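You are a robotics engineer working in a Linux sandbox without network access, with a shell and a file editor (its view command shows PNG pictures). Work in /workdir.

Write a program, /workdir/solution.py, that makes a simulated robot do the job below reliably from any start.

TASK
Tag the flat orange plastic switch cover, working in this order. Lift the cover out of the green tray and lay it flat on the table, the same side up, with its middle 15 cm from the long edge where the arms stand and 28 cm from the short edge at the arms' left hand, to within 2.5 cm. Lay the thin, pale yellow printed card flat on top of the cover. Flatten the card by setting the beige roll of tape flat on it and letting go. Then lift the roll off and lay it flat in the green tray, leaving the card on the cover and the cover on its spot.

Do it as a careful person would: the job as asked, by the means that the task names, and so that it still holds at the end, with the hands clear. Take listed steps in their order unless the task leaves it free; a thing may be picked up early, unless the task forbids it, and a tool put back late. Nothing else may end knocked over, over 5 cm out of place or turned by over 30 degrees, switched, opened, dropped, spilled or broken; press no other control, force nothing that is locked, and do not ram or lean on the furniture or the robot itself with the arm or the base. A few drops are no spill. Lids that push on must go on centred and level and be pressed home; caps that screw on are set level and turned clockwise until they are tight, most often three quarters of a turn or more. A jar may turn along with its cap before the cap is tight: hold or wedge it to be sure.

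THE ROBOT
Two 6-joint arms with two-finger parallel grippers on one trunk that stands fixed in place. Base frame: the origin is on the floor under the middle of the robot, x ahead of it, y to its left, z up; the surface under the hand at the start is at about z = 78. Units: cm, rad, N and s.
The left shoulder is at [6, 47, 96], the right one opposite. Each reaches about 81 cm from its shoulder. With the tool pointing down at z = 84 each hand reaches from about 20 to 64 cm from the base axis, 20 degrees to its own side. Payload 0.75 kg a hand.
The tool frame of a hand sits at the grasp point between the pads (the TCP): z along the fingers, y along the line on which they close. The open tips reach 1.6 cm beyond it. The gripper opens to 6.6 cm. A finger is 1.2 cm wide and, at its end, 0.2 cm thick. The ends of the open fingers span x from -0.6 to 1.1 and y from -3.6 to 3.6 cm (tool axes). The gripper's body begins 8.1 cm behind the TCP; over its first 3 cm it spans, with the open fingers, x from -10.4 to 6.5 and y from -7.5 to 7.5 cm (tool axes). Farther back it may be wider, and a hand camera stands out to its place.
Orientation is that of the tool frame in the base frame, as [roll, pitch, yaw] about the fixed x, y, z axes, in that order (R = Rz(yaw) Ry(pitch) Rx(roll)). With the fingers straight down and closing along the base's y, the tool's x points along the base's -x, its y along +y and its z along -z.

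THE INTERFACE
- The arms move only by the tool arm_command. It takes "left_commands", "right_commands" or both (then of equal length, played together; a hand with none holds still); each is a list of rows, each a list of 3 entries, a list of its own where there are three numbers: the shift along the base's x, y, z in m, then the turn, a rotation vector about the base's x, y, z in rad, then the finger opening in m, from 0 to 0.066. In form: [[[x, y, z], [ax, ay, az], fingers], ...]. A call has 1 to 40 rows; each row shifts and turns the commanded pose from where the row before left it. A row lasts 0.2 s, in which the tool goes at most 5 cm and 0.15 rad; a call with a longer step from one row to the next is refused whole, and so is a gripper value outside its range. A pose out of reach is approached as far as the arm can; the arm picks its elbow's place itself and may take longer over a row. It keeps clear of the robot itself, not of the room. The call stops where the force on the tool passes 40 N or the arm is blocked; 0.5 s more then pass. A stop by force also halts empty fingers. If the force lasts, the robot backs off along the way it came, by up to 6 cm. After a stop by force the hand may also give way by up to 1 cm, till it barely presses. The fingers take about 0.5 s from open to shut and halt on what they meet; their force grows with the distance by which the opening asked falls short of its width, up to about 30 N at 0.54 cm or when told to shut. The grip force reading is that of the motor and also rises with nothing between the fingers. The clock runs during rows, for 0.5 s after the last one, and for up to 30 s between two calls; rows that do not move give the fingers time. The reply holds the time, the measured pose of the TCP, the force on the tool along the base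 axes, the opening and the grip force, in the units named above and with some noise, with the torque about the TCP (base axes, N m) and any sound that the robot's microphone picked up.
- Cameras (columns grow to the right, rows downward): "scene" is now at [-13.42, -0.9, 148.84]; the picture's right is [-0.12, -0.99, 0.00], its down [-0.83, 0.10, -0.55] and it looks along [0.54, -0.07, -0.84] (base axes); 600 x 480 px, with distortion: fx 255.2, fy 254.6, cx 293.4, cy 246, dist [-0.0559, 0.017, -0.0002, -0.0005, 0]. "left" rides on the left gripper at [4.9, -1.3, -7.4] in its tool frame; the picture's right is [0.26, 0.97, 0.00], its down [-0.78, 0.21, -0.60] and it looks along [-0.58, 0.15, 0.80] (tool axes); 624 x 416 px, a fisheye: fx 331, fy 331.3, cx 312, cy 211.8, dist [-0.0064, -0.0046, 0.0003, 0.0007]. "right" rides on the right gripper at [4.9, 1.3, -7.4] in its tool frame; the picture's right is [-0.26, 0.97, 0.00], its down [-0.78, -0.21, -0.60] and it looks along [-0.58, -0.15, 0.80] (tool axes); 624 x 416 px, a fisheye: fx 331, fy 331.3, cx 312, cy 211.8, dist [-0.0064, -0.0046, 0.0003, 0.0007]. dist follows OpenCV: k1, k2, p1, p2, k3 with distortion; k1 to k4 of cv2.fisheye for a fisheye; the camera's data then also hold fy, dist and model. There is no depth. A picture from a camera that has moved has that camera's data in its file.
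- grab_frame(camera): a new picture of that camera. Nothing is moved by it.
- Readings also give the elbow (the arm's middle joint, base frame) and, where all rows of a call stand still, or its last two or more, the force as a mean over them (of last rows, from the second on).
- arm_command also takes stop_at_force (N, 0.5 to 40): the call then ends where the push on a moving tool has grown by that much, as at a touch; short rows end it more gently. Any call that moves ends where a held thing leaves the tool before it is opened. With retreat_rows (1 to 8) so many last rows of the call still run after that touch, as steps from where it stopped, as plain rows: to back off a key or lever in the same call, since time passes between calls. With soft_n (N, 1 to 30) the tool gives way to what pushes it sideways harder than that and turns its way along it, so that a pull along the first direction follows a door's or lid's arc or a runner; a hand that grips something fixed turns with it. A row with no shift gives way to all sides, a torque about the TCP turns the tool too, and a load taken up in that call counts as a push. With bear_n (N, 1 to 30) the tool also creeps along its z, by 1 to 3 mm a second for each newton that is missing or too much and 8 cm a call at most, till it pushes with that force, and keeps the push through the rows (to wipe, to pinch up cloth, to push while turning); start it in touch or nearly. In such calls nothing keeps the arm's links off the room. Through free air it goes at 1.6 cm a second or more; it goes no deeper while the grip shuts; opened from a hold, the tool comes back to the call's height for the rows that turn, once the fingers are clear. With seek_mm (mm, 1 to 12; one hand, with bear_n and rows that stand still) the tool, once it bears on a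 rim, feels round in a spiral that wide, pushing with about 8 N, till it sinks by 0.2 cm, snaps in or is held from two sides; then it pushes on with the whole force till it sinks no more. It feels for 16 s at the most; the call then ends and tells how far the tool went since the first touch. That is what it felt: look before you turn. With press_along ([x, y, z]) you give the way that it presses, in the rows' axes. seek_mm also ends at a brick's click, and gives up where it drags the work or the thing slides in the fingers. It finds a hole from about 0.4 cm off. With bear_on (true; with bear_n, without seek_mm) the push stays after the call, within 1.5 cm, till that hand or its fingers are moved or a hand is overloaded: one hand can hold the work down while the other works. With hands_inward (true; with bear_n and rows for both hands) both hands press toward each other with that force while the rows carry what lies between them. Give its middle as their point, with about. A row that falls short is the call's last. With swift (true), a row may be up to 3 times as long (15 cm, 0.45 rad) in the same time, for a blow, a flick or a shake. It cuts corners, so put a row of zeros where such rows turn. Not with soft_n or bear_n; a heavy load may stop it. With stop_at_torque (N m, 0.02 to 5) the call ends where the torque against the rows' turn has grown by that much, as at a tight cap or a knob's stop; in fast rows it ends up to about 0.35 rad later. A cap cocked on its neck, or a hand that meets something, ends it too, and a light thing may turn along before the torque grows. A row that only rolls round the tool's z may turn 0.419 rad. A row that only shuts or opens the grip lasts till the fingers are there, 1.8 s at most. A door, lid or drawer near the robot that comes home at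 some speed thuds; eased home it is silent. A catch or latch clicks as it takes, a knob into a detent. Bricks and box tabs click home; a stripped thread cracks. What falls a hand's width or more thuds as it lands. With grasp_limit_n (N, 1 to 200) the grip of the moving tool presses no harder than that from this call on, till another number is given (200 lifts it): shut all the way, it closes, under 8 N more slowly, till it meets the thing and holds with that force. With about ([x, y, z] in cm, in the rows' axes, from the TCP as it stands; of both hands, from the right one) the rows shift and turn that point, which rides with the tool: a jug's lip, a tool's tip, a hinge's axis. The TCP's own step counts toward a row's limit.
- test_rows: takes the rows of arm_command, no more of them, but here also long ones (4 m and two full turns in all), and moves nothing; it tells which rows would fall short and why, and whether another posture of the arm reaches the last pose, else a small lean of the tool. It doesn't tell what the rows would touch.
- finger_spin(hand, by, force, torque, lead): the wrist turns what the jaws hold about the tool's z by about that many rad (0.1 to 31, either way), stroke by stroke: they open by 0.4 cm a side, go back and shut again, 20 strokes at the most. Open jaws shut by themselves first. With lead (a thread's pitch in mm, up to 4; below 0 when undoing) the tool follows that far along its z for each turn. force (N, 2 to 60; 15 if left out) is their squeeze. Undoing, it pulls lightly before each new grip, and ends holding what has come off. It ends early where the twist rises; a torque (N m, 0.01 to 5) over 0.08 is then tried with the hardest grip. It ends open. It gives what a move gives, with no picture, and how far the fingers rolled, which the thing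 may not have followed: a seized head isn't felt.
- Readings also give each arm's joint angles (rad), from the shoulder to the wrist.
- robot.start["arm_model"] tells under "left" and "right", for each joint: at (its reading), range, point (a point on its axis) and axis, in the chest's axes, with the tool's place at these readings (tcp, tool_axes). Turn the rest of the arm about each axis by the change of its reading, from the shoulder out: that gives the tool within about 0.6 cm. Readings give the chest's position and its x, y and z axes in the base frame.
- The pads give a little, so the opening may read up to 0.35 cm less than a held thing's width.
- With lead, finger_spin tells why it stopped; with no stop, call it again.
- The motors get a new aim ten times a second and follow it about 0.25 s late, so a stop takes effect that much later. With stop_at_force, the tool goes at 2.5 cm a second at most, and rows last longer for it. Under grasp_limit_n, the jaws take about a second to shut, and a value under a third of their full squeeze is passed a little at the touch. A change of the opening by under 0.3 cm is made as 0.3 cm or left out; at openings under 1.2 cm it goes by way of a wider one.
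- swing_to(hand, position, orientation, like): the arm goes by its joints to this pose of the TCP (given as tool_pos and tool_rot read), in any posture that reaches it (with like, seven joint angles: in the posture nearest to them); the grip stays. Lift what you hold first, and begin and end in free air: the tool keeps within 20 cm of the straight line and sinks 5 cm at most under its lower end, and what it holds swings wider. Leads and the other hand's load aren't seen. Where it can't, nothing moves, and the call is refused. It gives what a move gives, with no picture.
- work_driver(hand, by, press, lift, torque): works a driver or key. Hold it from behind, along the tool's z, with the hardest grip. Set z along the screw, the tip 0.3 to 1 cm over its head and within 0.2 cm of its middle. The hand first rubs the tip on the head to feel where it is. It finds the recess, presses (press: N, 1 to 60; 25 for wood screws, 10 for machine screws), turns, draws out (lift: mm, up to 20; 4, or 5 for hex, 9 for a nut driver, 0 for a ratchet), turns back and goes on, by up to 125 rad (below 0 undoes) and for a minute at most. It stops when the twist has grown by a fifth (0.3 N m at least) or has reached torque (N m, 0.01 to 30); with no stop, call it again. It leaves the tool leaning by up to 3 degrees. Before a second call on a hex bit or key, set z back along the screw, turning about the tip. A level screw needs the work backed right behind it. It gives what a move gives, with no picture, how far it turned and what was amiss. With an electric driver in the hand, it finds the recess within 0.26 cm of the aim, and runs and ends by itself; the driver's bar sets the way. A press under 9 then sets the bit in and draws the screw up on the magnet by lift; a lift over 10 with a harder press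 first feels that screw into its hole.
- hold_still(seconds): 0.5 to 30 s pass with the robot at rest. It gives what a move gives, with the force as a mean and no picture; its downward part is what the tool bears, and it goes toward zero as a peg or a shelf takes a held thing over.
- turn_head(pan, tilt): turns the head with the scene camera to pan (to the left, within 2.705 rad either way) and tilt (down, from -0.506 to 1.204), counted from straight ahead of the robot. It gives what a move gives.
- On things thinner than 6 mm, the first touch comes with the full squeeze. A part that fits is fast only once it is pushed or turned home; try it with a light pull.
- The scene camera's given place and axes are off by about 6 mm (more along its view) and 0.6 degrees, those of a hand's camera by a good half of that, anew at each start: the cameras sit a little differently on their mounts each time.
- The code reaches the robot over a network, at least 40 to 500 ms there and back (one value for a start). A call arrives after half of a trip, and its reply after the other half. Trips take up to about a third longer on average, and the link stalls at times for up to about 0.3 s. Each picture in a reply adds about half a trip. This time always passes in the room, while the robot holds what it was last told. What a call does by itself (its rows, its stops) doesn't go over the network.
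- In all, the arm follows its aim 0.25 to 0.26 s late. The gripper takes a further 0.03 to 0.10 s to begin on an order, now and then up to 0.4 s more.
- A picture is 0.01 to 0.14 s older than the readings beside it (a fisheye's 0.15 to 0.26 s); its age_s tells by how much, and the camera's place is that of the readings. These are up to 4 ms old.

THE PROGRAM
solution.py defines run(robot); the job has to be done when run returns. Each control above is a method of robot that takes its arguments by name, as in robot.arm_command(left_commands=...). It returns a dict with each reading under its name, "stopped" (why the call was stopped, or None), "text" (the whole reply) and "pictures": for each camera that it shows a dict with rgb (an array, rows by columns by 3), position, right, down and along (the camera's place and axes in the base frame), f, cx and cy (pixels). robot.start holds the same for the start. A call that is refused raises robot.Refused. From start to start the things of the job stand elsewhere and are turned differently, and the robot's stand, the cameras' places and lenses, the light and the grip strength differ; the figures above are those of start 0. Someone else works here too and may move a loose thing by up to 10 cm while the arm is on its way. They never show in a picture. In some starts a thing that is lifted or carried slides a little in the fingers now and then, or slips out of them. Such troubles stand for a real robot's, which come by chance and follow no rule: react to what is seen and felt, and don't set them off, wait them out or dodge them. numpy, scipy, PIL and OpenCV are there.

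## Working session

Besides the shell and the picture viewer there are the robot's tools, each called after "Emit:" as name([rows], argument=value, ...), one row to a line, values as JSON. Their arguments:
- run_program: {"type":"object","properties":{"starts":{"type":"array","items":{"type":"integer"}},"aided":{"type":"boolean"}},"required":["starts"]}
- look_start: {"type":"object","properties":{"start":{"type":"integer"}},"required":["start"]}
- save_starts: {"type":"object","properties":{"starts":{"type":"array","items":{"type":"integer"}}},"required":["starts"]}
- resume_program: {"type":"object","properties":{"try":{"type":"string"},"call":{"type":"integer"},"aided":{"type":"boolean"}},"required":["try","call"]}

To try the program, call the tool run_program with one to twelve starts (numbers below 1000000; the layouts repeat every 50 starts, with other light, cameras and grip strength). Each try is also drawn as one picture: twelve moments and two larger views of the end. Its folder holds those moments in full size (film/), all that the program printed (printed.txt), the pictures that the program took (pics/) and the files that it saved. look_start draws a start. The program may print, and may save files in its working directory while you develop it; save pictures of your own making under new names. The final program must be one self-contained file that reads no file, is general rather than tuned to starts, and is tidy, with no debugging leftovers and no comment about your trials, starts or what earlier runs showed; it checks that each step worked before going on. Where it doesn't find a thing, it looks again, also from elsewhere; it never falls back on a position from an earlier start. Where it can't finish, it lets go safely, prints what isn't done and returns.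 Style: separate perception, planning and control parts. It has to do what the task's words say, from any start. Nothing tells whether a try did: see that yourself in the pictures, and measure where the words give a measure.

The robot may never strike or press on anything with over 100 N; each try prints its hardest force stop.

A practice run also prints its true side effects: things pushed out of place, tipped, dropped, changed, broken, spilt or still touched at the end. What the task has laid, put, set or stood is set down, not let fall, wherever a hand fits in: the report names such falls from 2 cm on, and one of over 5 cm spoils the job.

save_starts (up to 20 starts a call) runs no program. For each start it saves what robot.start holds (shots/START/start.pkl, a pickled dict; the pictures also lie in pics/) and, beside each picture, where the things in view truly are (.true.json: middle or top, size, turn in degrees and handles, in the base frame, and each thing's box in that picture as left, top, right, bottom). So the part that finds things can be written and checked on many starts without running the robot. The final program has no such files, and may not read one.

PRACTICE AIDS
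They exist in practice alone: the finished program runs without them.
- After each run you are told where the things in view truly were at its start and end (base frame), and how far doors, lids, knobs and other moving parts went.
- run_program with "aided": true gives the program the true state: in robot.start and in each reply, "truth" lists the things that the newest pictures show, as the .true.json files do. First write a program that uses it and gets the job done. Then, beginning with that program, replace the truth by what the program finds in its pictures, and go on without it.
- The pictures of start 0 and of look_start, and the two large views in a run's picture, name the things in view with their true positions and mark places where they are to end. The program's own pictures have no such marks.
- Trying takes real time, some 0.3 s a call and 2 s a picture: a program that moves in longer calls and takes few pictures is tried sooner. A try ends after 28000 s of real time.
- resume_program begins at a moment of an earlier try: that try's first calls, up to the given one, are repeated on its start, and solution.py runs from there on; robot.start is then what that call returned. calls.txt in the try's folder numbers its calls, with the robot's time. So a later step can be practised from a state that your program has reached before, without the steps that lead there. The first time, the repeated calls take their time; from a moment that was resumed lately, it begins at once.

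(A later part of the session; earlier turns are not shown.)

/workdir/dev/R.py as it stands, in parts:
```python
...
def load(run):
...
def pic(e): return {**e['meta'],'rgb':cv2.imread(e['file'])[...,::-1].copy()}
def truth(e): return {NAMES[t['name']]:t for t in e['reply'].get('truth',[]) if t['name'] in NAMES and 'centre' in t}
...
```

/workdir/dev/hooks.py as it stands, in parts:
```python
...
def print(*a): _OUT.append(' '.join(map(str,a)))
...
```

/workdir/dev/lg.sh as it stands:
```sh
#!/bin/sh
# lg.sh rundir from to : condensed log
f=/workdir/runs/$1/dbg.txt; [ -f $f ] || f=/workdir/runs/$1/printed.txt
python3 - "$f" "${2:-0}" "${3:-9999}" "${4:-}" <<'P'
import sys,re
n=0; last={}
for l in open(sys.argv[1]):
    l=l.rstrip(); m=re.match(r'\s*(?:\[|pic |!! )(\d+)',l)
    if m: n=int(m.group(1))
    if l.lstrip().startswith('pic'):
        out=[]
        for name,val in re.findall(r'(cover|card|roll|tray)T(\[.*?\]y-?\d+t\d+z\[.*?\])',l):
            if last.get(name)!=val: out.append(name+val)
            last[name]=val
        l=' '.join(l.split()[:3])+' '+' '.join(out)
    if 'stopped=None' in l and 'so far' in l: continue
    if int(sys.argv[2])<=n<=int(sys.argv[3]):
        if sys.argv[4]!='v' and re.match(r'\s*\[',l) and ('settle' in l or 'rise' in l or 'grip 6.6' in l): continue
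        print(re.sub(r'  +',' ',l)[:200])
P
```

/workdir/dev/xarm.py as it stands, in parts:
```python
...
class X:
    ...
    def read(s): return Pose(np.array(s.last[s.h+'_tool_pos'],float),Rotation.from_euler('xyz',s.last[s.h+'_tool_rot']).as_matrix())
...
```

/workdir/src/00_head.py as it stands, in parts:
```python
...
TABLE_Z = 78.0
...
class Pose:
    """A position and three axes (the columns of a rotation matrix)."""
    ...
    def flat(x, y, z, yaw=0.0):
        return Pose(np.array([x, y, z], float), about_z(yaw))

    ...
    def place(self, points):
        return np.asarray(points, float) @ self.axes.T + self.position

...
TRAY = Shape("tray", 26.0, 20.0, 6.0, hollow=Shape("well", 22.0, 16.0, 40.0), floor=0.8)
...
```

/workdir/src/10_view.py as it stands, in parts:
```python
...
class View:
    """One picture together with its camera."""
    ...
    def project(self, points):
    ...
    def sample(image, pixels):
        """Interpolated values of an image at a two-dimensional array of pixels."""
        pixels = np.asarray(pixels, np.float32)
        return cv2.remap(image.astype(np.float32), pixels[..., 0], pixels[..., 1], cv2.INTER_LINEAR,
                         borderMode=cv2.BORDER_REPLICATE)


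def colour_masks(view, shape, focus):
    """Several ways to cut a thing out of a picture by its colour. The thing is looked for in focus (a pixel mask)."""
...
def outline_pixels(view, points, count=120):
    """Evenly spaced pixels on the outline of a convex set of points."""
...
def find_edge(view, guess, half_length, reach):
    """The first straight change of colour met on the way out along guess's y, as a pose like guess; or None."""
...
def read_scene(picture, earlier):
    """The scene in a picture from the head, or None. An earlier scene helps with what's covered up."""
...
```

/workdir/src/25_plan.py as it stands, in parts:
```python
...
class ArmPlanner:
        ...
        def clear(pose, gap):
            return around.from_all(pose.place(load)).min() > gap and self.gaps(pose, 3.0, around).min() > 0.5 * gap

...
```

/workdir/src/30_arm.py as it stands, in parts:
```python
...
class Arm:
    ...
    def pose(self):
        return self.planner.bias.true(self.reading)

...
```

```bash
cd /workdir; python3 dev/chk.py '027*'; grep -n "isn't in the left" -B32 runs/027_start51/dbg.txt | cut -c1-230
```

```text
027_start50 CKKRT. roll-card[ 0.1 -0.3  2.4] t0 card-cover[-1.3  0.5  0.9] t0 az-15 dip27-38 r7.8
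027_start51 CKK!K!!!!!!!!  
027_start52 CKKRT. roll-card[0.2 0.5 2.4] t0 card-cover[-1.  -0.1  0.9] t0 az0 dip22-32 r13.0
027_start53 CKKRT. roll-card[ 0.3 -0.5  2.4] t0 card-cover[-0.3  0.3  0.9] t0 az0 dip22-32 r14.0
027_start54 CKKR!wwC!C!CCCKRT. roll-card[ 0.  -0.7  2.4] t0 card-cover[0.8 1.  0.9] t180 az-98 dip22-32 r13.5
027_start55 CKCK!!!!!K!!K!  
027_start56 CKKRT. roll-card[ 0.8 -0.1  2.4] t0 card-cover[-0.7 -0.6  0.9] t0 az0 dip22-32 r12.9
027_start57 C!CCKKRT. roll-card[-0.6  0.2  2.4] t0 card-cover[-0.8 -0.7  0.9] t0 az-7 dip27-38 r9.4
027_start58 C!CCKKRT. roll-card[-0.4 -0.1  2.4] t0 card-cover[1.2 0.5 0.9] t0 az15 dip22-32 r12.3
027_start59 CKKRT. roll-card[-0.1 -0.7  2.4] t0 card-cover[ 0.1 -0.7  0.9] t0 az7 dip27-38 r7.6
027_start60 CK!KKRT. roll-card[-0.4 -0.2  2.4] t0 card-cover[0.6 0.3 0.9] t0 az-7 dip27-38 r8.6
027_start61 !!!!C!!!CC!!!!!K!!!!!!!!  
43-   pic 34 left coverT[45.0, -7.7, 78.9]y-59t0z[78.0, 79.8] cardT[58.6, 14.2, 78.0]y-90t0z[78.0, 78.0] rollT[35.6, 3.9, 80.4]y37t0z[78.0, 82.8]
44-  locate card exp [59.55 15.02 78.  ]y-89 -> [58.77 14.3  78.  ]y-89 lean[1.8 0.6 1.4] rise-0.31 vis0.95 m1.00 odd0.8
45-   pic 35 scene coverT[45.0, -7.7, 78.9]y-59t0z[78.0, 79.8] cardT[58.6, 14.2, 78.0]y-90t0z[78.0, 78.0] rollT[35.6, 3.9, 80.4]y37t0z[78.0, 82.8]
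46-  inspect card rel [ 0.   -0.02  0.  ][0.  0.  0.2] vis0.97 m1.00 odd0.0
47-  [36 t60] l at[56.87 12.71 83.95] w0.00 slide err[-0.16 -0.   -0.03][-0.1 -0.1 -0.2]
48-  [37 t61] l at[56.7  12.8  81.09] w0.00 slide err[-0.33  0.09  0.11][-0.2 -0.3 -0.1]
49-  [39 t66] l at[56.8  12.71 79.38] w0.00 touch_down F [-8.22, 5.65, 8.17]
50-   pic 40 left coverT[45.0, -7.7, 78.9]y-59t0z[78.0, 79.8] cardT[58.8, 14.1, 78.0]y-90t0z[78.0, 78.0] rollT[35.6, 3.9, 80.4]y37t0z[78.0, 82.8]
51-  overlap 0.97
52-  [44 t72] l at[56.75 16.07 79.37] w0.00 rub [-0.02  3.4   0.  ]
53-  [45 t74] l at[56.36 16.16 83.5 ] w0.00 rise err[-0.39  0.09 -1.87][1.  2.3 0.1]
54-   pic 48 scene coverT[45.0, -7.7, 78.9]y-59t0z[78.0, 79.8] cardT[58.4, 17.5, 78.0]y-90t0z[78.0, 78.0] rollT[35.6, 3.9, 80.4]y37t0z[78.0, 82.8]
55-SURVEY corner [30.4  20.53 78.  ]y0 tray[ 15.1  -59.72   0.  ]y-0 cover[ 15.25 -27.87   0.  ]y-59 card[28.84 -2.31  0.  ]y-90 roll[  5.85 -16.2    0.  ]y1
56-STEP move_card
57-PINCH az-65 dip8 grip[-6.42 -2.42  0.  ] cost7.9
58-DRAG 8.6 (array([ 1.16, -0.15,  0.  ]), np.float64(22.0))
59-  [49 t89] l at[ 40.08  48.16 114.86] w6.58 grip 6.6 0.0
60-  [52 t98] l at[46.41 28.79 86.58] w6.58 swing_to err[-1.44 -0.09  1.53][0.  1.1 3.4] q [ 0.03  0.58  2.23 -1.12 -1.27  1.89]
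61-   pic 53 left coverT[45.0, -7.7, 78.9]y-59t0z[78.0, 79.8] cardT[58.4, 17.5, 78.0]y-90t0z[78.0, 78.0] rollT[35.6, 3.9, 80.4]y37t0z[78.0, 82.8]
62-  locate card exp [59.26 18.41 78.  ]y-89 -> [58.21 18.39 78.  ]y-89 lean[ 0.3  1.1 -1. ] rise-0.58 vis1.00 m0.98 odd0.6
63-   pic 54 scene coverT[45.0, -7.7, 78.9]y-59t0z[78.0, 79.8] cardT[58.4, 17.5, 78.0]y-90t0z[78.0, 78.0] rollT[35.6, 3.9, 80.4]y37t0z[78.0, 82.8]
64-  inspect card rel [0.01 0.02 0.  ][ 0.  0. -0.] vis1.00 m1.00 odd0.1
65-  [55 t100] l at[50.4  27.52 79.84] w6.58 settle err[-0.04 -0.   -0.22][ 0.1  0.3 -0.3]
66-   pic 56 left coverT[45.0, -7.7, 78.9]y-59t0z[78.0, 79.8] cardT[58.4, 17.5, 78.0]y-90t0z[78.0, 78.0] rollT[35.6, 3.9, 80.4]y37t0z[78.0, 82.8]
67-  locate card exp [58.21 18.39 78.  ]y-89 -> [58.11 18.6  78.  ]y-89 lean[ 0.5  0.9 -1.2] rise-0.60 vis1.00 m0.97 odd0.1
68-  [57 t103] l at[54.49 26.81 79.95] w6.58 settle err[-0.27 -0.04 -0.11][ 0.3 -0.  -0.2]
69-  [58 t104] l at[55.73 24.38 79.73] w6.58 settle err[-0.09 -0.2  -0.33][0.1 0.3 0.1]
70-  [59 t106] l at[55.81 24.47 79.84] w6.58 settle err[-0.01 -0.11 -0.22][-0.1  0.4 -0.1]
71-  [60 t107] l at[55.74 24.53 79.83] w1.39 take_card err[-0.07  0.06 -0.01][ 0.1 -0.  -0.2]
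72-  [61 t109] l at[55.84 24.55 79.9 ] w0.00 grip 0.0 13.4
73-   pic 62 left coverT[45.0, -7.7, 78.9]y-59t0z[78.0, 79.8] cardT[58.5, 17.4, 79.0]y-91t8z[78.0, 80.0] rollT[35.6, 3.9, 80.4]y37t0z[78.0, 82.8]
74-  shows_card False
75:Setback: the card isn't in the left hand
```

```bash
cd /workdir; grep -n "isn't in the left" -B26 -A8 runs/027_start55/dbg.txt | cut -c1-230
```

```text
83-  inspect cover rel None nofit
84-  [68 t92] r at[45.26 -3.84 82.  ] w5.88 settle err[-0.16 -0.26  0.57][ 0.2 -0.2 -0.1]
85-  [69 t93] r at[45.49 -3.59 81.38] w5.88 settle err[ 0.07 -0.01 -0.05][ 0. -0. -0.]
86-  [71 t98] r at[45.74 -3.35 80.27] w5.88 touch_down F [-1.7, -0.92, 8.54]
87-  [72 t99] r at[45.68 -3.44 79.97] w6.60 grip 6.6 0.1
88-  [73 t101] r at[43.97 -5.29 85.75] w6.60 put err[ 0.03 -0.09 -0.77][-0.4  0.5 -0.2]
89-   pic 76 scene coverT[45.2, -3.0, 78.9]y45t0z[78.0, 79.8] cardT[60.3, 23.6, 78.0]y171t0z[78.0, 78.0] rollT[41.5, 9.0, 80.4]y-179t0z[78.0, 82.8]
90-SURVEY corner [29.9  23.96 78.  ]y0 tray[ 17.59 -55.02   0.  ]y-0 cover[ 15.33 -27.79   0.  ]y45 card[30.51 -1.06  0.  ]y-9 roll[ 11.62 -15.71   0.  ]y-2
91-STEP move_card
92-PINCH az-72 dip8 grip[-2.5  3.9 -0. ] cost7.5
93-DRAG 7.9 (array([-0.51, -0.24,  0.  ]), np.float64(22.0))
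94-  [77 t111] l at[ 39.34  48.5  114.82] w6.60 grip 6.6 0.0
95-  [80 t119] l at[47.92 31.42 87.  ] w6.60 swing_to err[-2.22 -0.13  1.95][0.2 1.2 3.6] q [-0.08  0.61  2.09 -1.38 -1.32  2.03]
96-   pic 81 left coverT[45.2, -3.0, 78.9]y45t0z[78.0, 79.8] cardT[60.3, 23.6, 78.0]y171t0z[78.0, 78.0] rollT[41.5, 9.0, 80.4]y-179t0z[78.0, 82.8]
97-  locate card exp [60.41 23.03 78.  ]y-8 -> [60.78 24.36 78.  ]y-8 lean[ 0.8 -1.7 -1.3] rise0.01 vis0.75 m1.00 odd0.4
98-   pic 82 scene coverT[45.2, -3.0, 78.9]y45t0z[78.0, 79.8] cardT[60.3, 23.6, 78.0]y171t0z[78.0, 78.0] rollT[41.5, 9.0, 80.4]y-179t0z[78.0, 82.8]
99-  inspect card rel [ 0.01 -0.07  0.  ][ 0.  -0.  -0.7] vis1.00 m1.00 odd0.1
100-  [83 t121] l at[53.73 31.7  79.75] w6.60 settle err[-0.23  0.24 -0.3 ][0.1 0.1 0.6]
101-   pic 84 left coverT[45.2, -3.0, 78.9]y45t0z[78.0, 79.8] cardT[60.3, 23.6, 78.0]y171t0z[78.0, 78.0] rollT[41.5, 9.0, 80.4]y-179t0z[78.0, 82.8]
102-  locate card exp [60.78 24.36 78.  ]y-8 -> [60.84 24.27 78.  ]y-8 lean[ 0.8 -1.7 -1.4] rise0.07 vis0.86 m0.95 odd0.1
103-  [85 t123] l at[58.4  30.43 79.83] w6.60 settle err[ 0.08 -0.01 -0.22][0.3 0.5 0.1]
104-  [86 t124] l at[59.2  28.03 79.88] w6.60 settle err[ 0.13 -0.03 -0.17][ 0.3 -0.1 -0.1]
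105-  [87 t126] l at[59.33 28.05 79.93] w1.40 take_card err[0.13 0.02 0.05][-0.2 -0.1  0.3]
106-  [88 t127] l at[59.3  28.06 79.82] w0.00 grip 0.0 27.6
107-   pic 89 left coverT[45.2, -3.0, 78.9]y45t0z[78.0, 79.8] cardT[60.5, 23.4, 79.1]y171t8z[78.3, 80.0] rollT[41.5, 9.0, 80.4]y-179t0z[78.0, 82.8]
108-  shows_card False
109:Setback: the card isn't in the left hand
110-  [90 t129] l at[59.26 28.05 79.75] w0.00 let_go err[-0.04 -0.01 -0.07][ 0.1  0.1 -0.1]
111-  [91 t130] l at[59.25 28.04 79.73] w2.50 grip 2.5 0.1
112-  [92 t132] l at[58.11 31.56 80.28] w2.50 settle err[ 0.06 -0.25 -0.03][-0.3  0.  -0.1]
113-   !! 93 arm_command stopped=None [('heard', 'thud')]
114-  [93 t134] l at[58.35 31.7  88.27] w2.50 rise err[ 0.24  0.14 -0.01][ 0.   0.  -0.3]
115-   pic 96 scene coverT[45.2, -3.0, 78.9]y45t0z[78.0, 79.8] cardT[46.1, 8.2, 0.0]y116t0z[0.0, 0.0] rollT[41.5, 9.0, 80.4]y-179t0z[78.0, 82.8]
116-   pic 98 scene coverT[45.2, -3.0, 78.9]y45t0z[78.0, 79.8] cardT[46.1, 8.2, 0.0]y116t0z[0.0, 0.0] rollT[41.5, 9.0, 80.4]y-179t0z[78.0, 82.8]
117-   pic 100 scene coverT[45.2, -3.0, 78.9]y45t0z[78.0, 79.8] cardT[46.1, 8.2, 0.0]y116t0z[0.0, 0.0] rollT[41.5, 9.0, 80.4]y-179t0z[78.0, 82.8]
```

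```bash
cd /workdir; grep -n "shows_card" -B1 runs/027_start5[0-4]/dbg.txt | cut -c1-60; python3 dev/R.py 2 0.9 027_start51:62 027_start55:89 027_start51:56 027_start55:84; cat dev/R.py
```

```text
runs/027_start50/dbg.txt-76-   pic 65 left coverT[49.5, -7.9
runs/027_start50/dbg.txt:77:  shows_card True
--
runs/027_start51/dbg.txt-73-   pic 62 left coverT[45.0, -7.7
runs/027_start51/dbg.txt:74:  shows_card False
--
runs/027_start52/dbg.txt-76-   pic 64 left coverT[44.6, -2.5
runs/027_start52/dbg.txt:77:  shows_card True
--
runs/027_start53/dbg.txt-71-   pic 60 left coverT[45.0, -2.6
runs/027_start53/dbg.txt:72:  shows_card True
--
runs/027_start54/dbg.txt-73-   pic 62 left coverT[44.4, -7.1
runs/027_start54/dbg.txt:74:  shows_card True
--
runs/027_start54/dbg.txt-258-   pic 216 left coverT[44.2, -7
runs/027_start54/dbg.txt:259:  shows_card True
import sys,glob,pickle,json,re,os,cv2,numpy as np
src=''.join(open(f).read() for f in sorted(glob.glob('/workdir/src/*.py')))
exec(compile(src,'src','exec'),globals())
np.set_printoptions(precision=2,suppress=True,linewidth=200)
NAMES={'blank switch cover':COVER,'head route card':CARD,'tape roll':ROLL,'moulder good tray':TRAY}
class _U(pickle.Unpickler):
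    def find_class(s,m,n): return globals()[n] if n in ('Pose','Expectation','Bias','Doubt','Scene','Shape') else super().find_class(m,n)
def rdir(run): return run if os.path.isdir(run) else '/workdir/runs/'+run
def load(run):
    d=rdir(run); L=_U(open(d+'/log.pkl','rb')).load()
    files=sorted(f for f in glob.glob(d+'/pics/*.png') if not os.path.basename(f).startswith('000_'))
    out={}; k=0
    for n,name,kw,r,p in L:
        if name=='grab_frame':
            c=kw['camera']
            while k<len(files) and c not in os.path.basename(files[k]): k+=1
            if k<len(files): out[n]=dict(file=files[k],meta=p[c],reply=r,camera=c); k+=1
    return out
def pic(e): return {**e['meta'],'rgb':cv2.imread(e['file'])[...,::-1].copy()}
def truth(e): return {NAMES[t['name']]:t for t in e['reply'].get('truth',[]) if t['name'] in NAMES and 'centre' in t}
def shot_truth(k):
    d={}
    for f in glob.glob(f'/workdir/shots/{k%50}/pics/*.true.json'):
        t=json.load(open(f)); t=t if isinstance(t,list) else t.get('things',t)
        for x in t: d.setdefault(x['name'],{}).update(x)
    return d
def table_top(run): return shot_truth(int(run.split('start')[-1]))['moulder table']['top']
def montage(ims,n=3,sc=0.8,out='/tmp/m.png'):
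    res=[]
    for label,im in ims:
        im=np.ascontiguousarray(im)
        if im.shape[:2]==(480,600): im=im[70:290,170:500]
        im=cv2.resize(im,(int(624*sc),int(416*sc)),interpolation=cv2.INTER_AREA if im.shape[1]>624*sc else cv2.INTER_CUBIC)
        cv2.putText(im,label,(3,16),0,0.5,(255,0,255),2); res.append(im)
    while len(res)%n: res.append(np.zeros_like(res[0]))
    cv2.imwrite(out,np.vstack([np.hstack(res[i:i+n]) for i in range(0,len(res),n)]))
if __name__=='__main__':
    ims=[]
    for a in sys.argv[3:]:
        run,ns=a.split(':'); P=load(run)
        ims+=[(f'{run[-7:]}:{n}',cv2.imread(P[int(n)]['file'])) for n in ns.split(',')]
    montage(ims,int(sys.argv[1]),float(sys.argv[2]))
```

View /tmp/m.png

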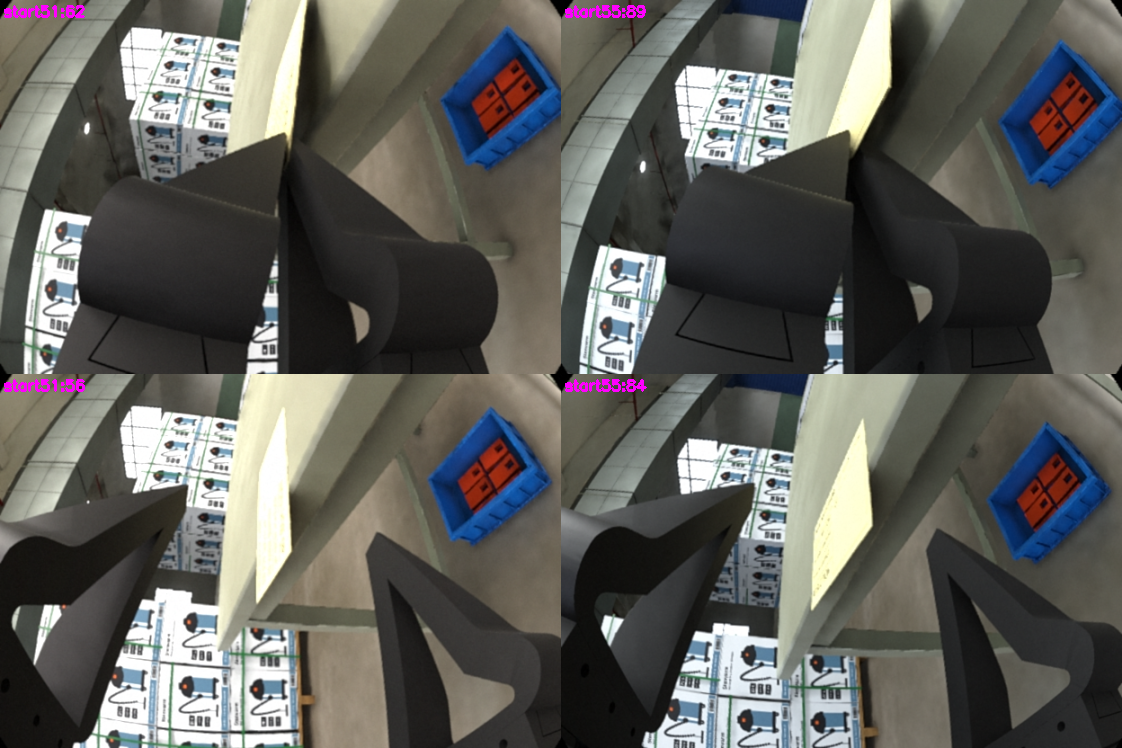

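```bash
cd /workdir; dev/lg.sh 027_start51 62 110 | cut -c1-170; echo; dev/lg.sh 027_start61 0 48 | cut -c1-170 | grep -v "^pic [0-9]* scene $"; python3 dev/R.py 2 0.9 027_start61:4,6,8,10
```

```text
pic 62 left card[58.5, 17.4, 79.0]y-91t8z[78.0, 80.0]
 shows_card False
Setback: the card isn't in the left hand
 [63 t110] l at[55.84 24.55 79.93] w0.00 let_go err[0. 0. 0.03][ 0. -0.1 -0. ]
 [64 t112] l at[55.79 24.54 79.93] w2.51 grip 2.5 0.1
 !! 66 arm_command stopped=None [('heard', 'thud')]
pic 69 scene card[68.2, 14.2, 0.0]y-163t0z[0.0, 0.0]
pic 71 scene 
pic 73 scene 
pic 75 scene 
SURVEY corner [30.5 20.76 78. ]y0 tray[ 15.12 -59.82 0. ]y-0 cover[ 15.26 -28. 0. ]y-59 card[ 1.58 -34.71 0. ]y-84 roll[ 5.87 -16.35 0. ]y-3
STEP move_card
PINCH None
DRAG inf None
LEG roll left tilt28lo [36.44 4.43 78. ]y-18 -> [64.53 13.9 78. ]y-60
LEG roll left tilt28lo [36.44 4.43 78. ]y-18 -> [64.53 13.9 78. ]y-60
 [79 t141] l at[30.22 6.77 88.76] w6.59 swing_to err[ 0.34 0.19 -1.7 ][1.2 0.8 0. ] q [ 1.18 0.33 1.8 -0.52 0.78 1.19]
pic 80 left 
 locate roll exp [36.44 4.43 78. ]y-18 -> [35.43 4.09 78. ]y-18 lean[ 0.4 -1.1 0. ] rise0.09 vis0.87 m0.99 odd0.3
pic 81 scene 
 inspect roll rel None vis0.32 m1.00 odd0.0
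 [82 t144] l at[30.88 0.9 87.76] w4.40 pick err[-0.02 0.22 -0.1 ][0.4 0.3 0.1]
pic 89 left 
 locate roll exp [35.43 4.09 78. ]y-18 -> [35.41 4.07 78. ]y-18 lean[ 0.6 -1. -0. ] rise0.08 vis0.75 m0.93 odd0.2
 [90 t155] l at[34.29 -0.35 80.9 ] w4.40 pick err[-0.05 0.13 -0.11][ 0.1 0.1 -0.4]
 [91 t156] l at[34.46 -0.42 80.96] w2.11 grip 0.0 33.3
 [92 t158] l at[34.38 -0.39 84.22] w1.99 carry err[-0.08 0.03 -0.74][0.7 0.5 0.4]
pic 93 left roll[35.6, 3.8, 83.6]y35t4z[80.6, 86.6]
 inspect roll rel [ 0.46 -0.17 -0.11][ 0.9 -5.1 0. ] vis0.47 m0.82 odd0.6
 [94 t163] l at[34.5 -0.69 85.96] w1.99 carry err[ 0.12 -0.3 0.33][-0.5 -0.3 -0.1]
pic 95 left roll[35.8, 3.5, 85.3]y35t5z[82.3, 88.3]
 inspect roll rel [ 0.02 0.04 -0.03][-0.1 -0. -0. ] vis0.49 m0.83 odd0.0
 [96 t169] l at[45.21 3.83 86.42] w1.99 carry err[-0.12 -0.51 0.78][-1.6 0.9 -0.1]
pic 97 left roll[47.6, 7.4, 85.4]y16t3z[82.7, 88.2]
 inspect roll rel [ 0. -0.08 0.05][-1. -1.2 0. ] vis0.48 m0.97 odd0.2
 [98 t174] l at[54.57 8.59 85.37] w1.99 carry err[-0.38 -0.02 -0.13][-0.6 1. 0. ]
pic 99 left roll[57.8, 11.4, 84.3]y0t3z[81.6, 87.0]
 inspect roll rel [ 0.05 0.01 -0.03][0.1 0.1 0. ] vis0.48 m0.96 odd0.0
 [100 t179] l at[59.93 10.89 84.81] w1.99 carry err[ 0.14 -0.15 -0.23][-0.3 0.5 -0.1]
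pic 101 left roll[63.6, 13.3, 83.8]y-7t3z[81.1, 86.5]
 inspect roll rel [ 0.01 -0.04 0.05][-0. -0.2 -0. ] vis0.47 m0.95 odd0.1
pic 102 scene roll[63.6, 13.3, 83.8]y-7t3z[81.1, 86.6]
 inspect roll rel None nofit
 [105 t189] l at[60.11 11.27 81.27] w1.96 touch_down F [-1.93, 0.84, 5.97]
 [106 t191] l at[60.13 11.3 81.28] w4.37 grip 4.4 0.2
 [107 t193] l at[58.72 13.55 87.38] w4.37 put err[-0.01 -0.03 -0.37][ 0.1 0.5 -0.3]
pic 110 scene roll[63.7, 13.6, 80.4]y-8t0z[78.0, 82.8]

pic 4 scene cover[50.5, -30.0, 79.7]y0t0z[78.8, 80.6] card[64.6, 16.2, 78.0]y-74t0z[78.0, 78.0] roll[42.1, 8.6, 80.4]y-22t0z[78.0, 82.8]
Setback: not all things were found on the table
Setback: not all things were found on the table
Setback: not all things were found on the table
Setback: not all things were found on the table
SURVEY corner [29.73 26.4 78. ]y-1 tray[ 20.53 -54.32 0. ]y0 cover[ 20.2 -54.49 0.8 ]y-1 card[34.06 -8.22 0. ]y-73 roll[ 11.91 -16.26 0. ]y5
STEP lay_cover
LEG cover right tilt20lo [ 48.98 -28.43 78.8 ]y-2 -> [44.24 -1.86 78. ]y45
 [42 t39] r at[ 42.98 -28.32 88.62] w6.60 swing_to err[-0.23 -0.06 -0.52][-0.6 0.7 -0.1] q [ 0.56 0.18 2. -0.3 0.72 0.79]
pic 43 right 
 locate cover exp [ 48.98 -28.43 78.8 ]y-2 -> [ 50.77 -30.41 78.8 ]y-2 lean[ 2.6 -0.8 -1.4] rise0.42 vis1.00 m1.00 odd1.0
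 inspect cover rel None nofit
 [45 t41] r at[ 48.9 -30.3 85.6] w6.60 pick err[-0.18 0.06 -0.33][0.2 0. 0.4]
pic 47 right cover[45.8, -34.3, 79.7]y0t0z[78.8, 80.6]
 locate cover exp [ 50.77 -30.41 78.8 ]y-2 -> None nofit
 locate cover exp [ 50.77 -30.41 78.8 ]y-2 -> None nofit
Setback: the right hand doesn't see the cover where it was
```

View /tmp/m.png

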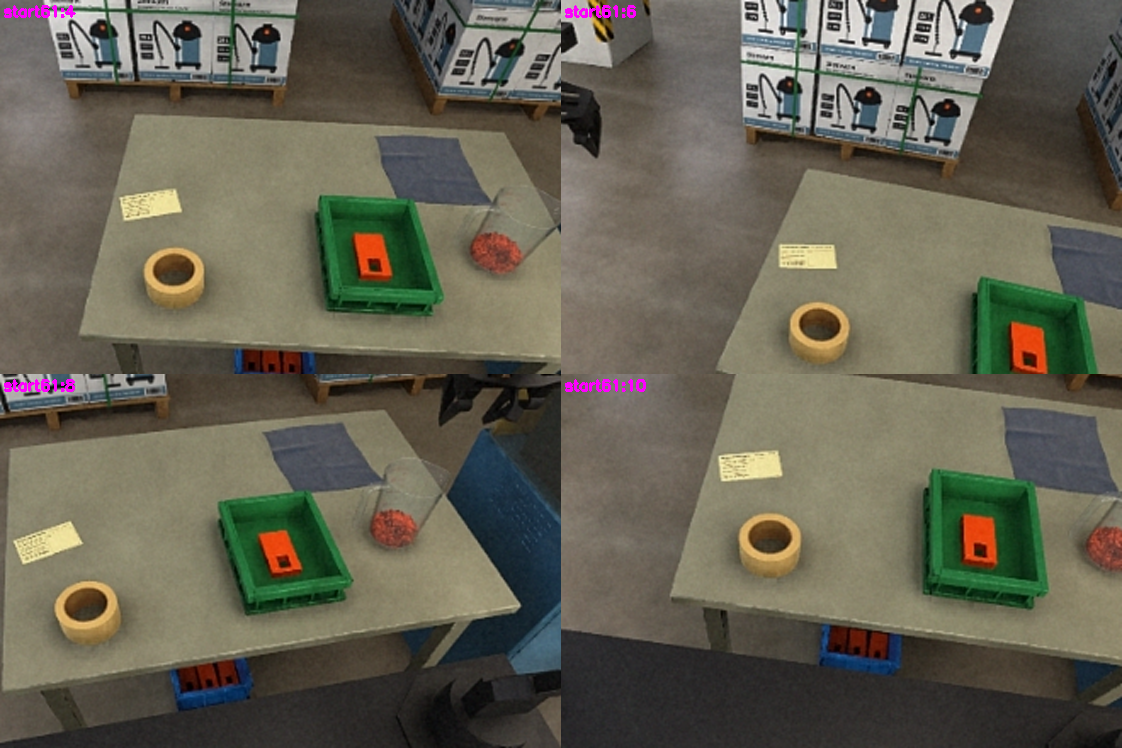

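```bash
cd /workdir; ls shots | wc -l; cat dev/sv2.py; cat > dev/t19.py <<'P'
exec(open('/workdir/dev/R.py').read().split("if __name__")[0])
P=load('027_start61')
for n in (4,6,8,10):
    v=View(pic(P[n])); near=find_edge(v, Pose.flat(36.0, -12.0, TABLE_Z, np.pi / 2), 32.0, 11.0)
    left=near and find_edge(v, Pose.flat(near.position[0] + 28.0, 32.0, TABLE_Z), 26.0, 22.0)
    print(n,near and near.position,left and left.position, read_scene(pic(P[n]),None) is not None)
    for x in (35,45,55,65,75,85):
        px=v.project(np.array([[[x,y,78] for y in (20,21,22,23,27,28,29,30)]],float)); s=v.sample(v.logs,px)[0]
        print('  ',x,s[:4].mean(0),s[4:].mean(0)-s[:4].mean(0))
P
python3 dev/t19.py
```

```text
30
# survey errors vs truth on all logged surveys: sv2.py 'glob'...
exec(open('/workdir/dev/R.py').read().split("if __name__")[0])
from multiprocessing import Pool
import time
def one(run):
    P=load(run); L=_U(open(run+'/log.pkl','rb')).load(); names={n:name for n,name,*_ in L}
    prev=None; out=[]; last=None; T={}
    for n in sorted(P):
        T.update(truth(P[n]))
        if P[n]['camera']!='scene' or names.get(n-1)!='turn_head': continue
        key=str([T[s]['centre'] for s in T])
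        if key==last: continue
        last=key; t0=time.time(); sc=read_scene(pic(P[n]),prev); dt=time.time()-t0
        if sc is None: out.append(f"{run[-10:]}:{n} NONE"); continue
        prev=sc; top=table_top(run); c=np.array([top[0]-20,top[1]+50,78]); txt=''
        for s in (COVER,CARD,ROLL):
            if s not in T: continue
            p=sc.corner.inverse()@sc.poses[s]; e=p.place([0,0,s.height/2])-(np.array(T[s]['centre'])-c)
            dy=0 if s.round else np.degrees(wrap(p.yaw-np.radians(T[s]['yaw']),np.pi))
            if np.abs(e).max()>float(os.environ.get('THR',0.8)) or abs(dy)>5 or p.tilt>0.01 or T[s]['tilt']>3: txt+=f" {s.name}{e.round(1)}y{dy:.0f}t{np.degrees(p.tilt):.0f}/{T[s]['tilt']}"
        if txt: out.append(f"{run[-10:]}:{n} {dt:.1f}s"+txt)
    return out
if __name__=='__main__':
    runs=sorted(sum([glob.glob('/workdir/runs/'+a) for a in sys.argv[1:]],[]))
    with Pool(2) as p:
        for o in p.map(one,runs):
            if o: print('\n'.join(o))
4 [ 28.5  -11.93  78.  ] [56.47 26.   78.  ] False
   35 [5.02 4.98 4.79] [-0.34 -0.38 -0.31]
   45 [4.94 4.91 4.72] [-0.29 -0.32 -0.26]
   55 [4.98 4.95 4.76] [-0.32 -0.37 -0.33]
   65 [5.37 5.32 5.01] [-0.64 -0.66 -0.48]
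   75 [5.   4.97 4.79] [-0.31 -0.37 -0.31]
   85 [5.   4.97 4.79] [-0.38 -0.44 -0.41]
6 [ 28.2  -11.97  78.  ] [56.17 25.8  78.  ] False
   35 [4.97 4.94 4.75] [-0.29 -0.35 -0.27]
   45 [4.94 4.91 4.72] [-0.29 -0.33 -0.27]
   55 [4.97 4.94 4.75] [-0.3  -0.34 -0.29]
   65 [5.24 5.2  4.93] [-0.52 -0.55 -0.42]
   75 [4.99 4.96 4.77] [-0.3  -0.35 -0.3 ]
   85 [4.99 4.95 4.77] [-0.37 -0.44 -0.42]
8 [ 28.8  -11.91  78.  ] [56.78 26.3  78.  ] False
   35 [5.   4.97 4.78] [-0.33 -0.37 -0.31]
   45 [4.91 4.88 4.69] [-0.24 -0.27 -0.21]
   55 [4.96 4.93 4.75] [-0.3  -0.35 -0.29]
   65 [5.39 5.34 5.  ] [-0.67 -0.7  -0.48]
   75 [4.99 4.96 4.77] [-0.3  -0.35 -0.29]
   85 [4.99 4.97 4.78] [-0.37 -0.44 -0.41]
10 [ 28.2  -11.93  78.  ] [56.17 25.6  78.  ] False
   35 [4.99 4.96 4.76] [-0.3  -0.34 -0.26]
   45 [4.95 4.91 4.73] [-0.27 -0.32 -0.26]
   55 [5.   4.97 4.78] [-0.29 -0.33 -0.28]
   65 [5.31 5.27 5.  ] [-0.55 -0.59 -0.44]
   75 [5.   4.97 4.78] [-0.3  -0.36 -0.3 ]
   85 [4.99 4.97 4.79] [-0.38 -0.44 -0.42]
```

```bash
cd /workdir; cat > dev/t19.py <<'P'
exec(open('/workdir/dev/R.py').read().split("if __name__")[0])
P=load('027_start61')
_m=match
def match(v,s,px,g,e):
    r=_m(v,s,px,g,e); print('    match',s.name,len(px),r.pose.position,f"vis{r.visible:.2f} m{r.matched:.2f} odd{r.oddness:.1f}"); return r
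_fa=find_anywhere
ims=[]
def find_anywhere(v,s,c,l):
    r=_fa(v,s,c,l); print('  ',s.name,r and r.position)
    if r is None and not ims:
        x,y=v.project(np.array(truth(P[4])[s]['centre'])).astype(int); crop=lambda a: cv2.resize(a[y-30:y+30,x-30:x+30],None,fx=5,fy=5,interpolation=0)
        ims.append(crop(v.rgb[...,::-1].astype(np.uint8)))
        for m in colour_masks(v,s,~v.hidden): ims.append(crop(cv2.cvtColor(m.astype(np.uint8)*255,cv2.COLOR_GRAY2BGR)))
    return r
for n in (4,6): print(n); read_scene(pic(P[n]),None)
cv2.imwrite('/tmp/m.png',np.hstack(ims))
P
python3 dev/t19.py
```

```text
4
    match tray 252 [ 48.92 -28.24  78.  ] vis1.00 m0.62 odd0.3
   tray None
6
    match tray 277 [ 48.65 -28.41  78.  ] vis1.00 m0.58 odd0.3
   tray None
```

View /tmp/m.png

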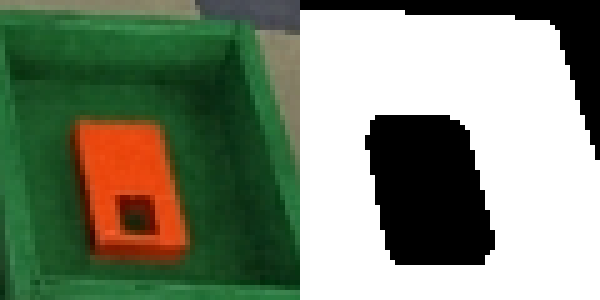

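```bash
cd /workdir; cat > dev/t20.py <<'P'
exec(open('/workdir/dev/R.py').read().split("if __name__")[0])
_m=match; last={}
def match(v,s,px,g,e):
    r=_m(v,s,px,g,e); last.setdefault(s.name,[]).append((r,px,v)); return r
ims=[]
for run in sorted(glob.glob('/workdir/runs/02[367]*')):
    P=load(run); n=min(n for n in P if P[n]['camera']=='scene'); last.clear(); sc=read_scene(pic(P[n]),None)
    print(run[-7:],sc is not None,*[f"{k} m{max(x[0].matched for x in v if x[0].visible>0.3):.2f}" for k,v in last.items()],f"vis{last['tray'][0][0].visible:.2f}")
    if run[-2:] in ('61','60'):
        r,px,v=last['tray'][0]; x,y=v.project(r.pose.position).astype(int); o=np.array([x-60,y-60]); im=cv2.resize(v.rgb[y-60:y+50,x-60:x+60,::-1].astype(np.uint8),None,fx=5,fy=5,interpolation=cv2.INTER_CUBIC)
        for p in px: cv2.circle(im,tuple(((p-o+0.5)*5).astype(int)),1,(0,0,255),-1)
        for p in outline_pixels(v,r.pose.place(TRAY.corners)): cv2.circle(im,tuple(((p-o+0.5)*5).astype(int)),2,(255,255,255),-1)
        ims.append(im)
cv2.imwrite('/tmp/m.png',np.hstack(ims))
P
python3 dev/t20.py
```

```text
start12 True tray m0.99 roll m1.00 card m0.97 cover m1.00 vis1.00
start13 True tray m0.90 roll m0.99 card m0.96 cover m0.98 vis1.00
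start14 True tray m0.95 roll m0.99 card m1.00 cover m0.97 vis1.00
start15 True tray m0.97 roll m1.00 card m0.97 cover m1.00 vis1.00
start16 True tray m0.98 roll m1.00 card m0.97 cover m0.96 vis1.00
start17 True tray m0.98 roll m1.00 card m1.00 cover m1.00 vis1.00
start18 True tray m0.97 roll m1.00 card m1.00 cover m0.99 vis1.00
start19 True tray m0.95 roll m1.00 card m0.98 cover m0.96 vis1.00
start18 True tray m0.97 roll m1.00 card m1.00 cover m0.97 vis1.00
start20 True tray m0.97 roll m1.00 card m0.99 cover m0.97 vis1.00
start21 True tray m0.99 roll m1.00 card m0.98 cover m0.96 vis1.00
start22 True tray m0.99 roll m1.00 card m1.00 cover m1.00 vis1.00
start23 True tray m0.85 roll m1.00 card m0.99 cover m1.00 vis1.00
start24 True tray m0.95 roll m0.94 card m1.00 cover m0.96 vis1.00
start25 True tray m0.96 roll m1.00 card m1.00 cover m0.96 vis1.00
start26 True tray m0.99 roll m1.00 card m0.97 cover m1.00 vis1.00
start27 True tray m0.97 roll m1.00 card m0.98 cover m0.99 vis1.00
start28 True tray m0.99 roll m1.00 card m0.96 cover m1.00 vis1.00
start29 True tray m0.88 roll m1.00 card m0.88 cover m0.98 vis0.88
start50 True tray m0.95 roll m0.96 card m1.00 cover m1.00 vis1.00
start51 True tray m0.97 roll m1.00 card m1.00 cover m1.00 vis1.00
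start52 True tray m0.97 roll m0.96 card m1.00 cover m0.98 vis1.00
start53 True tray m0.93 roll m1.00 card m0.97 cover m1.00 vis0.75
start54 True tray m0.99 roll m1.00 card m0.98 cover m1.00 vis1.00
start55 True tray m0.98 roll m1.00 card m1.00 cover m0.99 vis1.00
start56 True tray m0.97 roll m0.97 card m1.00 cover m0.97 vis1.00
start57 True tray m0.99 roll m1.00 card m0.99 cover m0.98 vis1.00
start58 True tray m0.99 roll m0.91 card m0.98 cover m0.96 vis1.00
start59 True tray m0.97 roll m1.00 card m1.00 cover m0.99 vis1.00
start60 True tray m0.96 roll m1.00 card m0.99 cover m0.98 vis1.00
start61 False tray m0.62 vis1.00
```

View /tmp/m.png

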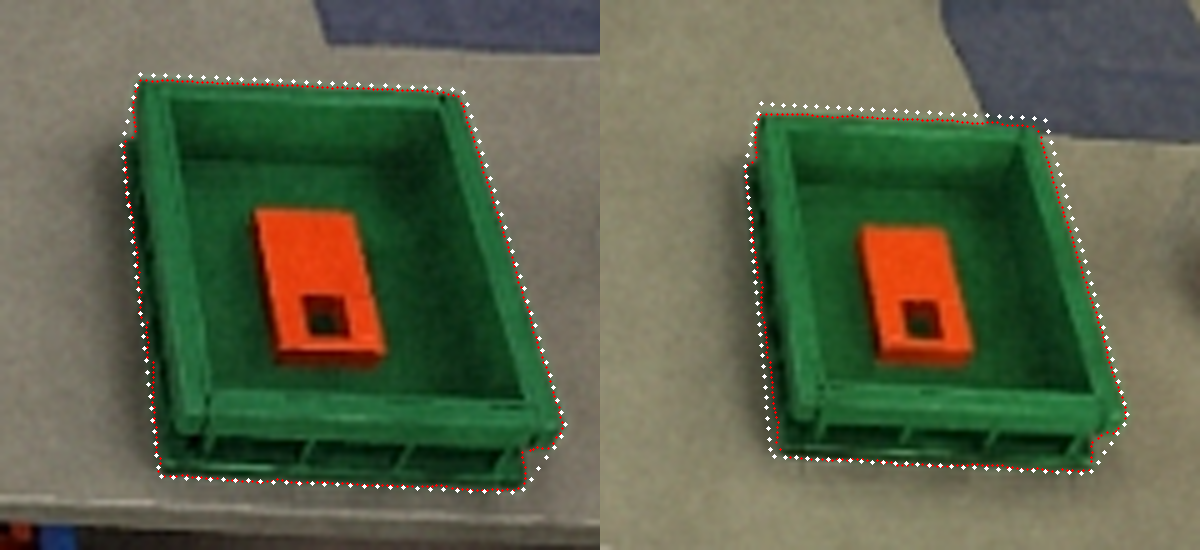

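```bash
cd /workdir; grep -n "STEP\|Setback\|!!" runs/027_start54/dbg.txt | cut -c1-330; dev/lg.sh 027_start54 74 112 v| cut -c1-190
```

```text
3:STEP lay_cover
37:STEP move_card
55:STEP move_card
88:STEP flatten_card
110:   !! 89 arm_command stopped=stopped in row 9 (right hand): the held thing left the tool; the commanded pose is now the measured one [('stopped in row 9 (right hand)', 'the held thing left the tool; the commanded pose is now the measured one')]
111:Setback: the right arm was stopped: stopped in row 9 (right hand): the held thing left the tool; the commanded pose is now the measured one
116:STEP withdraw_cover
117:STEP pull 0.1 ('right', array([0., 0., 0.]), array([-4.36, -2.44,  0.  ]), array([ 0.12,  0.12, -0.98]))
133:STEP withdraw_cover
134:STEP pull 0.1 ('right', array([0., 0., 0.]), array([-3.36, -4.97,  0.  ]), array([ 0.12,  0.13, -0.98]))
150:STEP lay_cover
158:Setback: the left hand doesn't see the card where it was
162:STEP lay_cover
170:Setback: the left hand doesn't see the card where it was
174:STEP lay_cover
192:STEP lay_cover
210:STEP lay_cover
241:STEP move_card
273:STEP flatten_card
309:STEP stow_roll
356:STEP None
 [74 t143] r at[ 39.33 -48.16 114.84] w6.59 grip 6.6 0.0
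 [75 t147] r at[40.64 2.24 89.08] w6.59 swing_to err[ 0.3 -0.47 -1.38][-1. 1. -0.4] q [ 0.87 0.7 1.15 0.35 0.94 -0.77]
pic 76 right 
 locate roll exp [40.87 9.6 78. ]y86 -> [39.9 9.96 78. ]y86 lean[0.7 2.5 0. ] rise0.09 vis0.95 m0.86 odd0.6
pic 77 scene 
 inspect roll rel [ 0. -0. 0.][-0. -0. 0.] vis0.95 m1.00 odd0.1
 [78 t152] r at[35.08 7.05 87.79] w4.39 pick err[ 0.06 -0.03 -0.07][ 0.1 -0.1 0.3]
 [79 t153] r at[34.99 8.42 84.97] w4.39 settle err[-0.13 -0.07 -0.24][-0.5 -0.1 -0.3]
 [80 t154] r at[35. 8.73 85.32] w4.39 settle err[-0.12 0.24 0.11][ 0.1 -0.3 0.4]
 [81 t156] r at[35.13 8.62 85.21] w4.39 settle err[ 0.01 0.13 -0. ][ 0.2 -0.2 -0.1]
pic 82 right 
 locate roll exp [39.9 9.96 78. ]y86 -> [39.68 10.09 78. ]y86 lean[ 0.2 2.5 -0. ] rise0.00 vis0.73 m0.89 odd0.6
 [83 t160] r at[35.1 10.71 81. ] w4.39 pick err[ 0.03 -0.13 -0.01][ 0.2 0.1 -0.6]
 [84 t161] r at[35.15 10.8 81.02] w2.16 grip 0.0 21.0
 [85 t163] r at[34.92 10.79 83.91] w2.16 carry err[-0.23 -0.01 -1.41][-0.8 1. 0.5]
pic 86 right roll[39.7, 9.4, 83.2]y127t1z[80.7, 85.8]
 inspect roll rel [-0.03 0.31 -0.04][-0.2 -1.3 -0. ] vis0.40 m0.82 odd0.2
 [87 t168] r at[35.1 11.09 85.8 ] w2.16 carry err[0.18 0.3 0.44][ 0.4 -0.1 -0. ]
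pic 88 right roll[39.9, 9.7, 85.1]y127t1z[82.6, 87.6]
 inspect roll rel [ 0.01 -0.01 0.03][-0. -0. 0.] vis0.40 m0.82 odd0.0
 !! 89 arm_command stopped=stopped in row 9 (right hand): the held thing left the tool; the commanded pose is now the measured one [('stopped in row 9 (right hand)', 'the held thing left the
Setback: the right arm was stopped: stopped in row 9 (right hand): the held thing left the tool; the commanded pose is now the measured one
 [90 t176] r at[38.07 0.33 88.77] w2.48 grip 2.5 0.0
 [91 t178] r at[38.2 0.5 95.25] w2.48 rise err[ 0.13 0.17 -1.52][-1.3 1.3 0. ]
pic 94 scene cover[44.5, -7.4, 78.9]y29t0z[78.0, 79.8] card[47.1, -0.3, 79.4]y91t167z[78.0, 80.8] roll[35.1, 0.3, 80.4]y-145t0z[78.0, 82.8]
SURVEY corner [30.1 20.62 78. ]y-0 tray[ 22.88 -56.29 0. ]y-0 cover[ 14.55 -28.43 0. ]y28 card[ 19.2 -20.99 0. ]y-80 roll[ 5.67 -20.23 0. ]y-2
STEP withdraw_cover
STEP pull 0.1 ('right', array([0., 0., 0.]), array([-4.36, -2.44, 0. ]), array([ 0.12, 0.12, -0.98]))
 [95 t186] r at[ 39.41 -48.66 114.86] w6.59 grip 6.6 0.1
 [96 t190] r at[ 41.34 -11.05 88.39] w6.59 swing_to err[-0.3 -0.22 -0.82][-0.2 0.5 -0.2] q [0.79 0.49 1.47 0.01 1.01 0. ]
pic 97 right 
 locate cover exp [44.59 -7.84 78. ]y27 -> [44.21 -6.75 78. ]y27 lean[ 0.1 3.9 -1.8] rise0.10 vis0.56 m1.00 odd0.9
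pic 98 scene 
 inspect cover rel None nofit
 [99 t194] r at[44.43 -6.63 85.77] w0.00 slide err[ 0.11 0.01 -0.19][ 0.2 0.2 -0.3]
 [100 t195] r at[44.28 -6.69 82.93] w0.00 slide err[-0.04 -0.05 -0.03][-0.1 -0.1 -0. ]
 [102 t200] r at[44.37 -6.54 81.71] w0.00 touch_down F [0.33, -0.68, 7.85]
pic 103 right cover[44.6, -7.3, 78.9]y29t0z[78.0, 79.8] card[47.2, -0.3, 79.4]y92t167z[78.0, 80.8]
 overlap 0.79
 [106 t206] r at[40.15 -8.95 81.74] w0.00 rub [-4.36 -2.44 0. ]
 [107 t208] r at[40.1 -9.03 86.91] w0.00 rise err[-0.05 -0.08 -0.83][-1.2 1.1 -0.1]
pic 110 scene cover[40.2, -10.0, 78.9]y28t0z[78.0, 79.8] card[43.9, -2.6, 79.4]y64t168z[78.0, 80.8]
SURVEY corner [30.14 20.62 78. ]y-0 tray[ 22.96 -56.24 0. ]y-0 cover[ 10.91 -30.68 0. ]y28 card[ 15.78 -23.4 0. ]y74 roll[ 5.72 -20.29 0. ]y3
STEP withdraw_cover
STEP pull 0.1 ('right', array([0., 0., 0.]), array([-3.36, -4.97, 0. ]), array([ 0.12, 0.13, -0.98]))
 [111 t216] r at[ 39.45 -48.21 114.36] w6.59 grip 6.6 0.0
 [112 t220] r at[ 37.84 -13.55 88.61] w6.59 swing_to err[-0.19 -0.4 -0.6 ][-0.4 0.6 -0.3] q [ 0.81 0.36 1.68 0. 0.94 -0. ]
```

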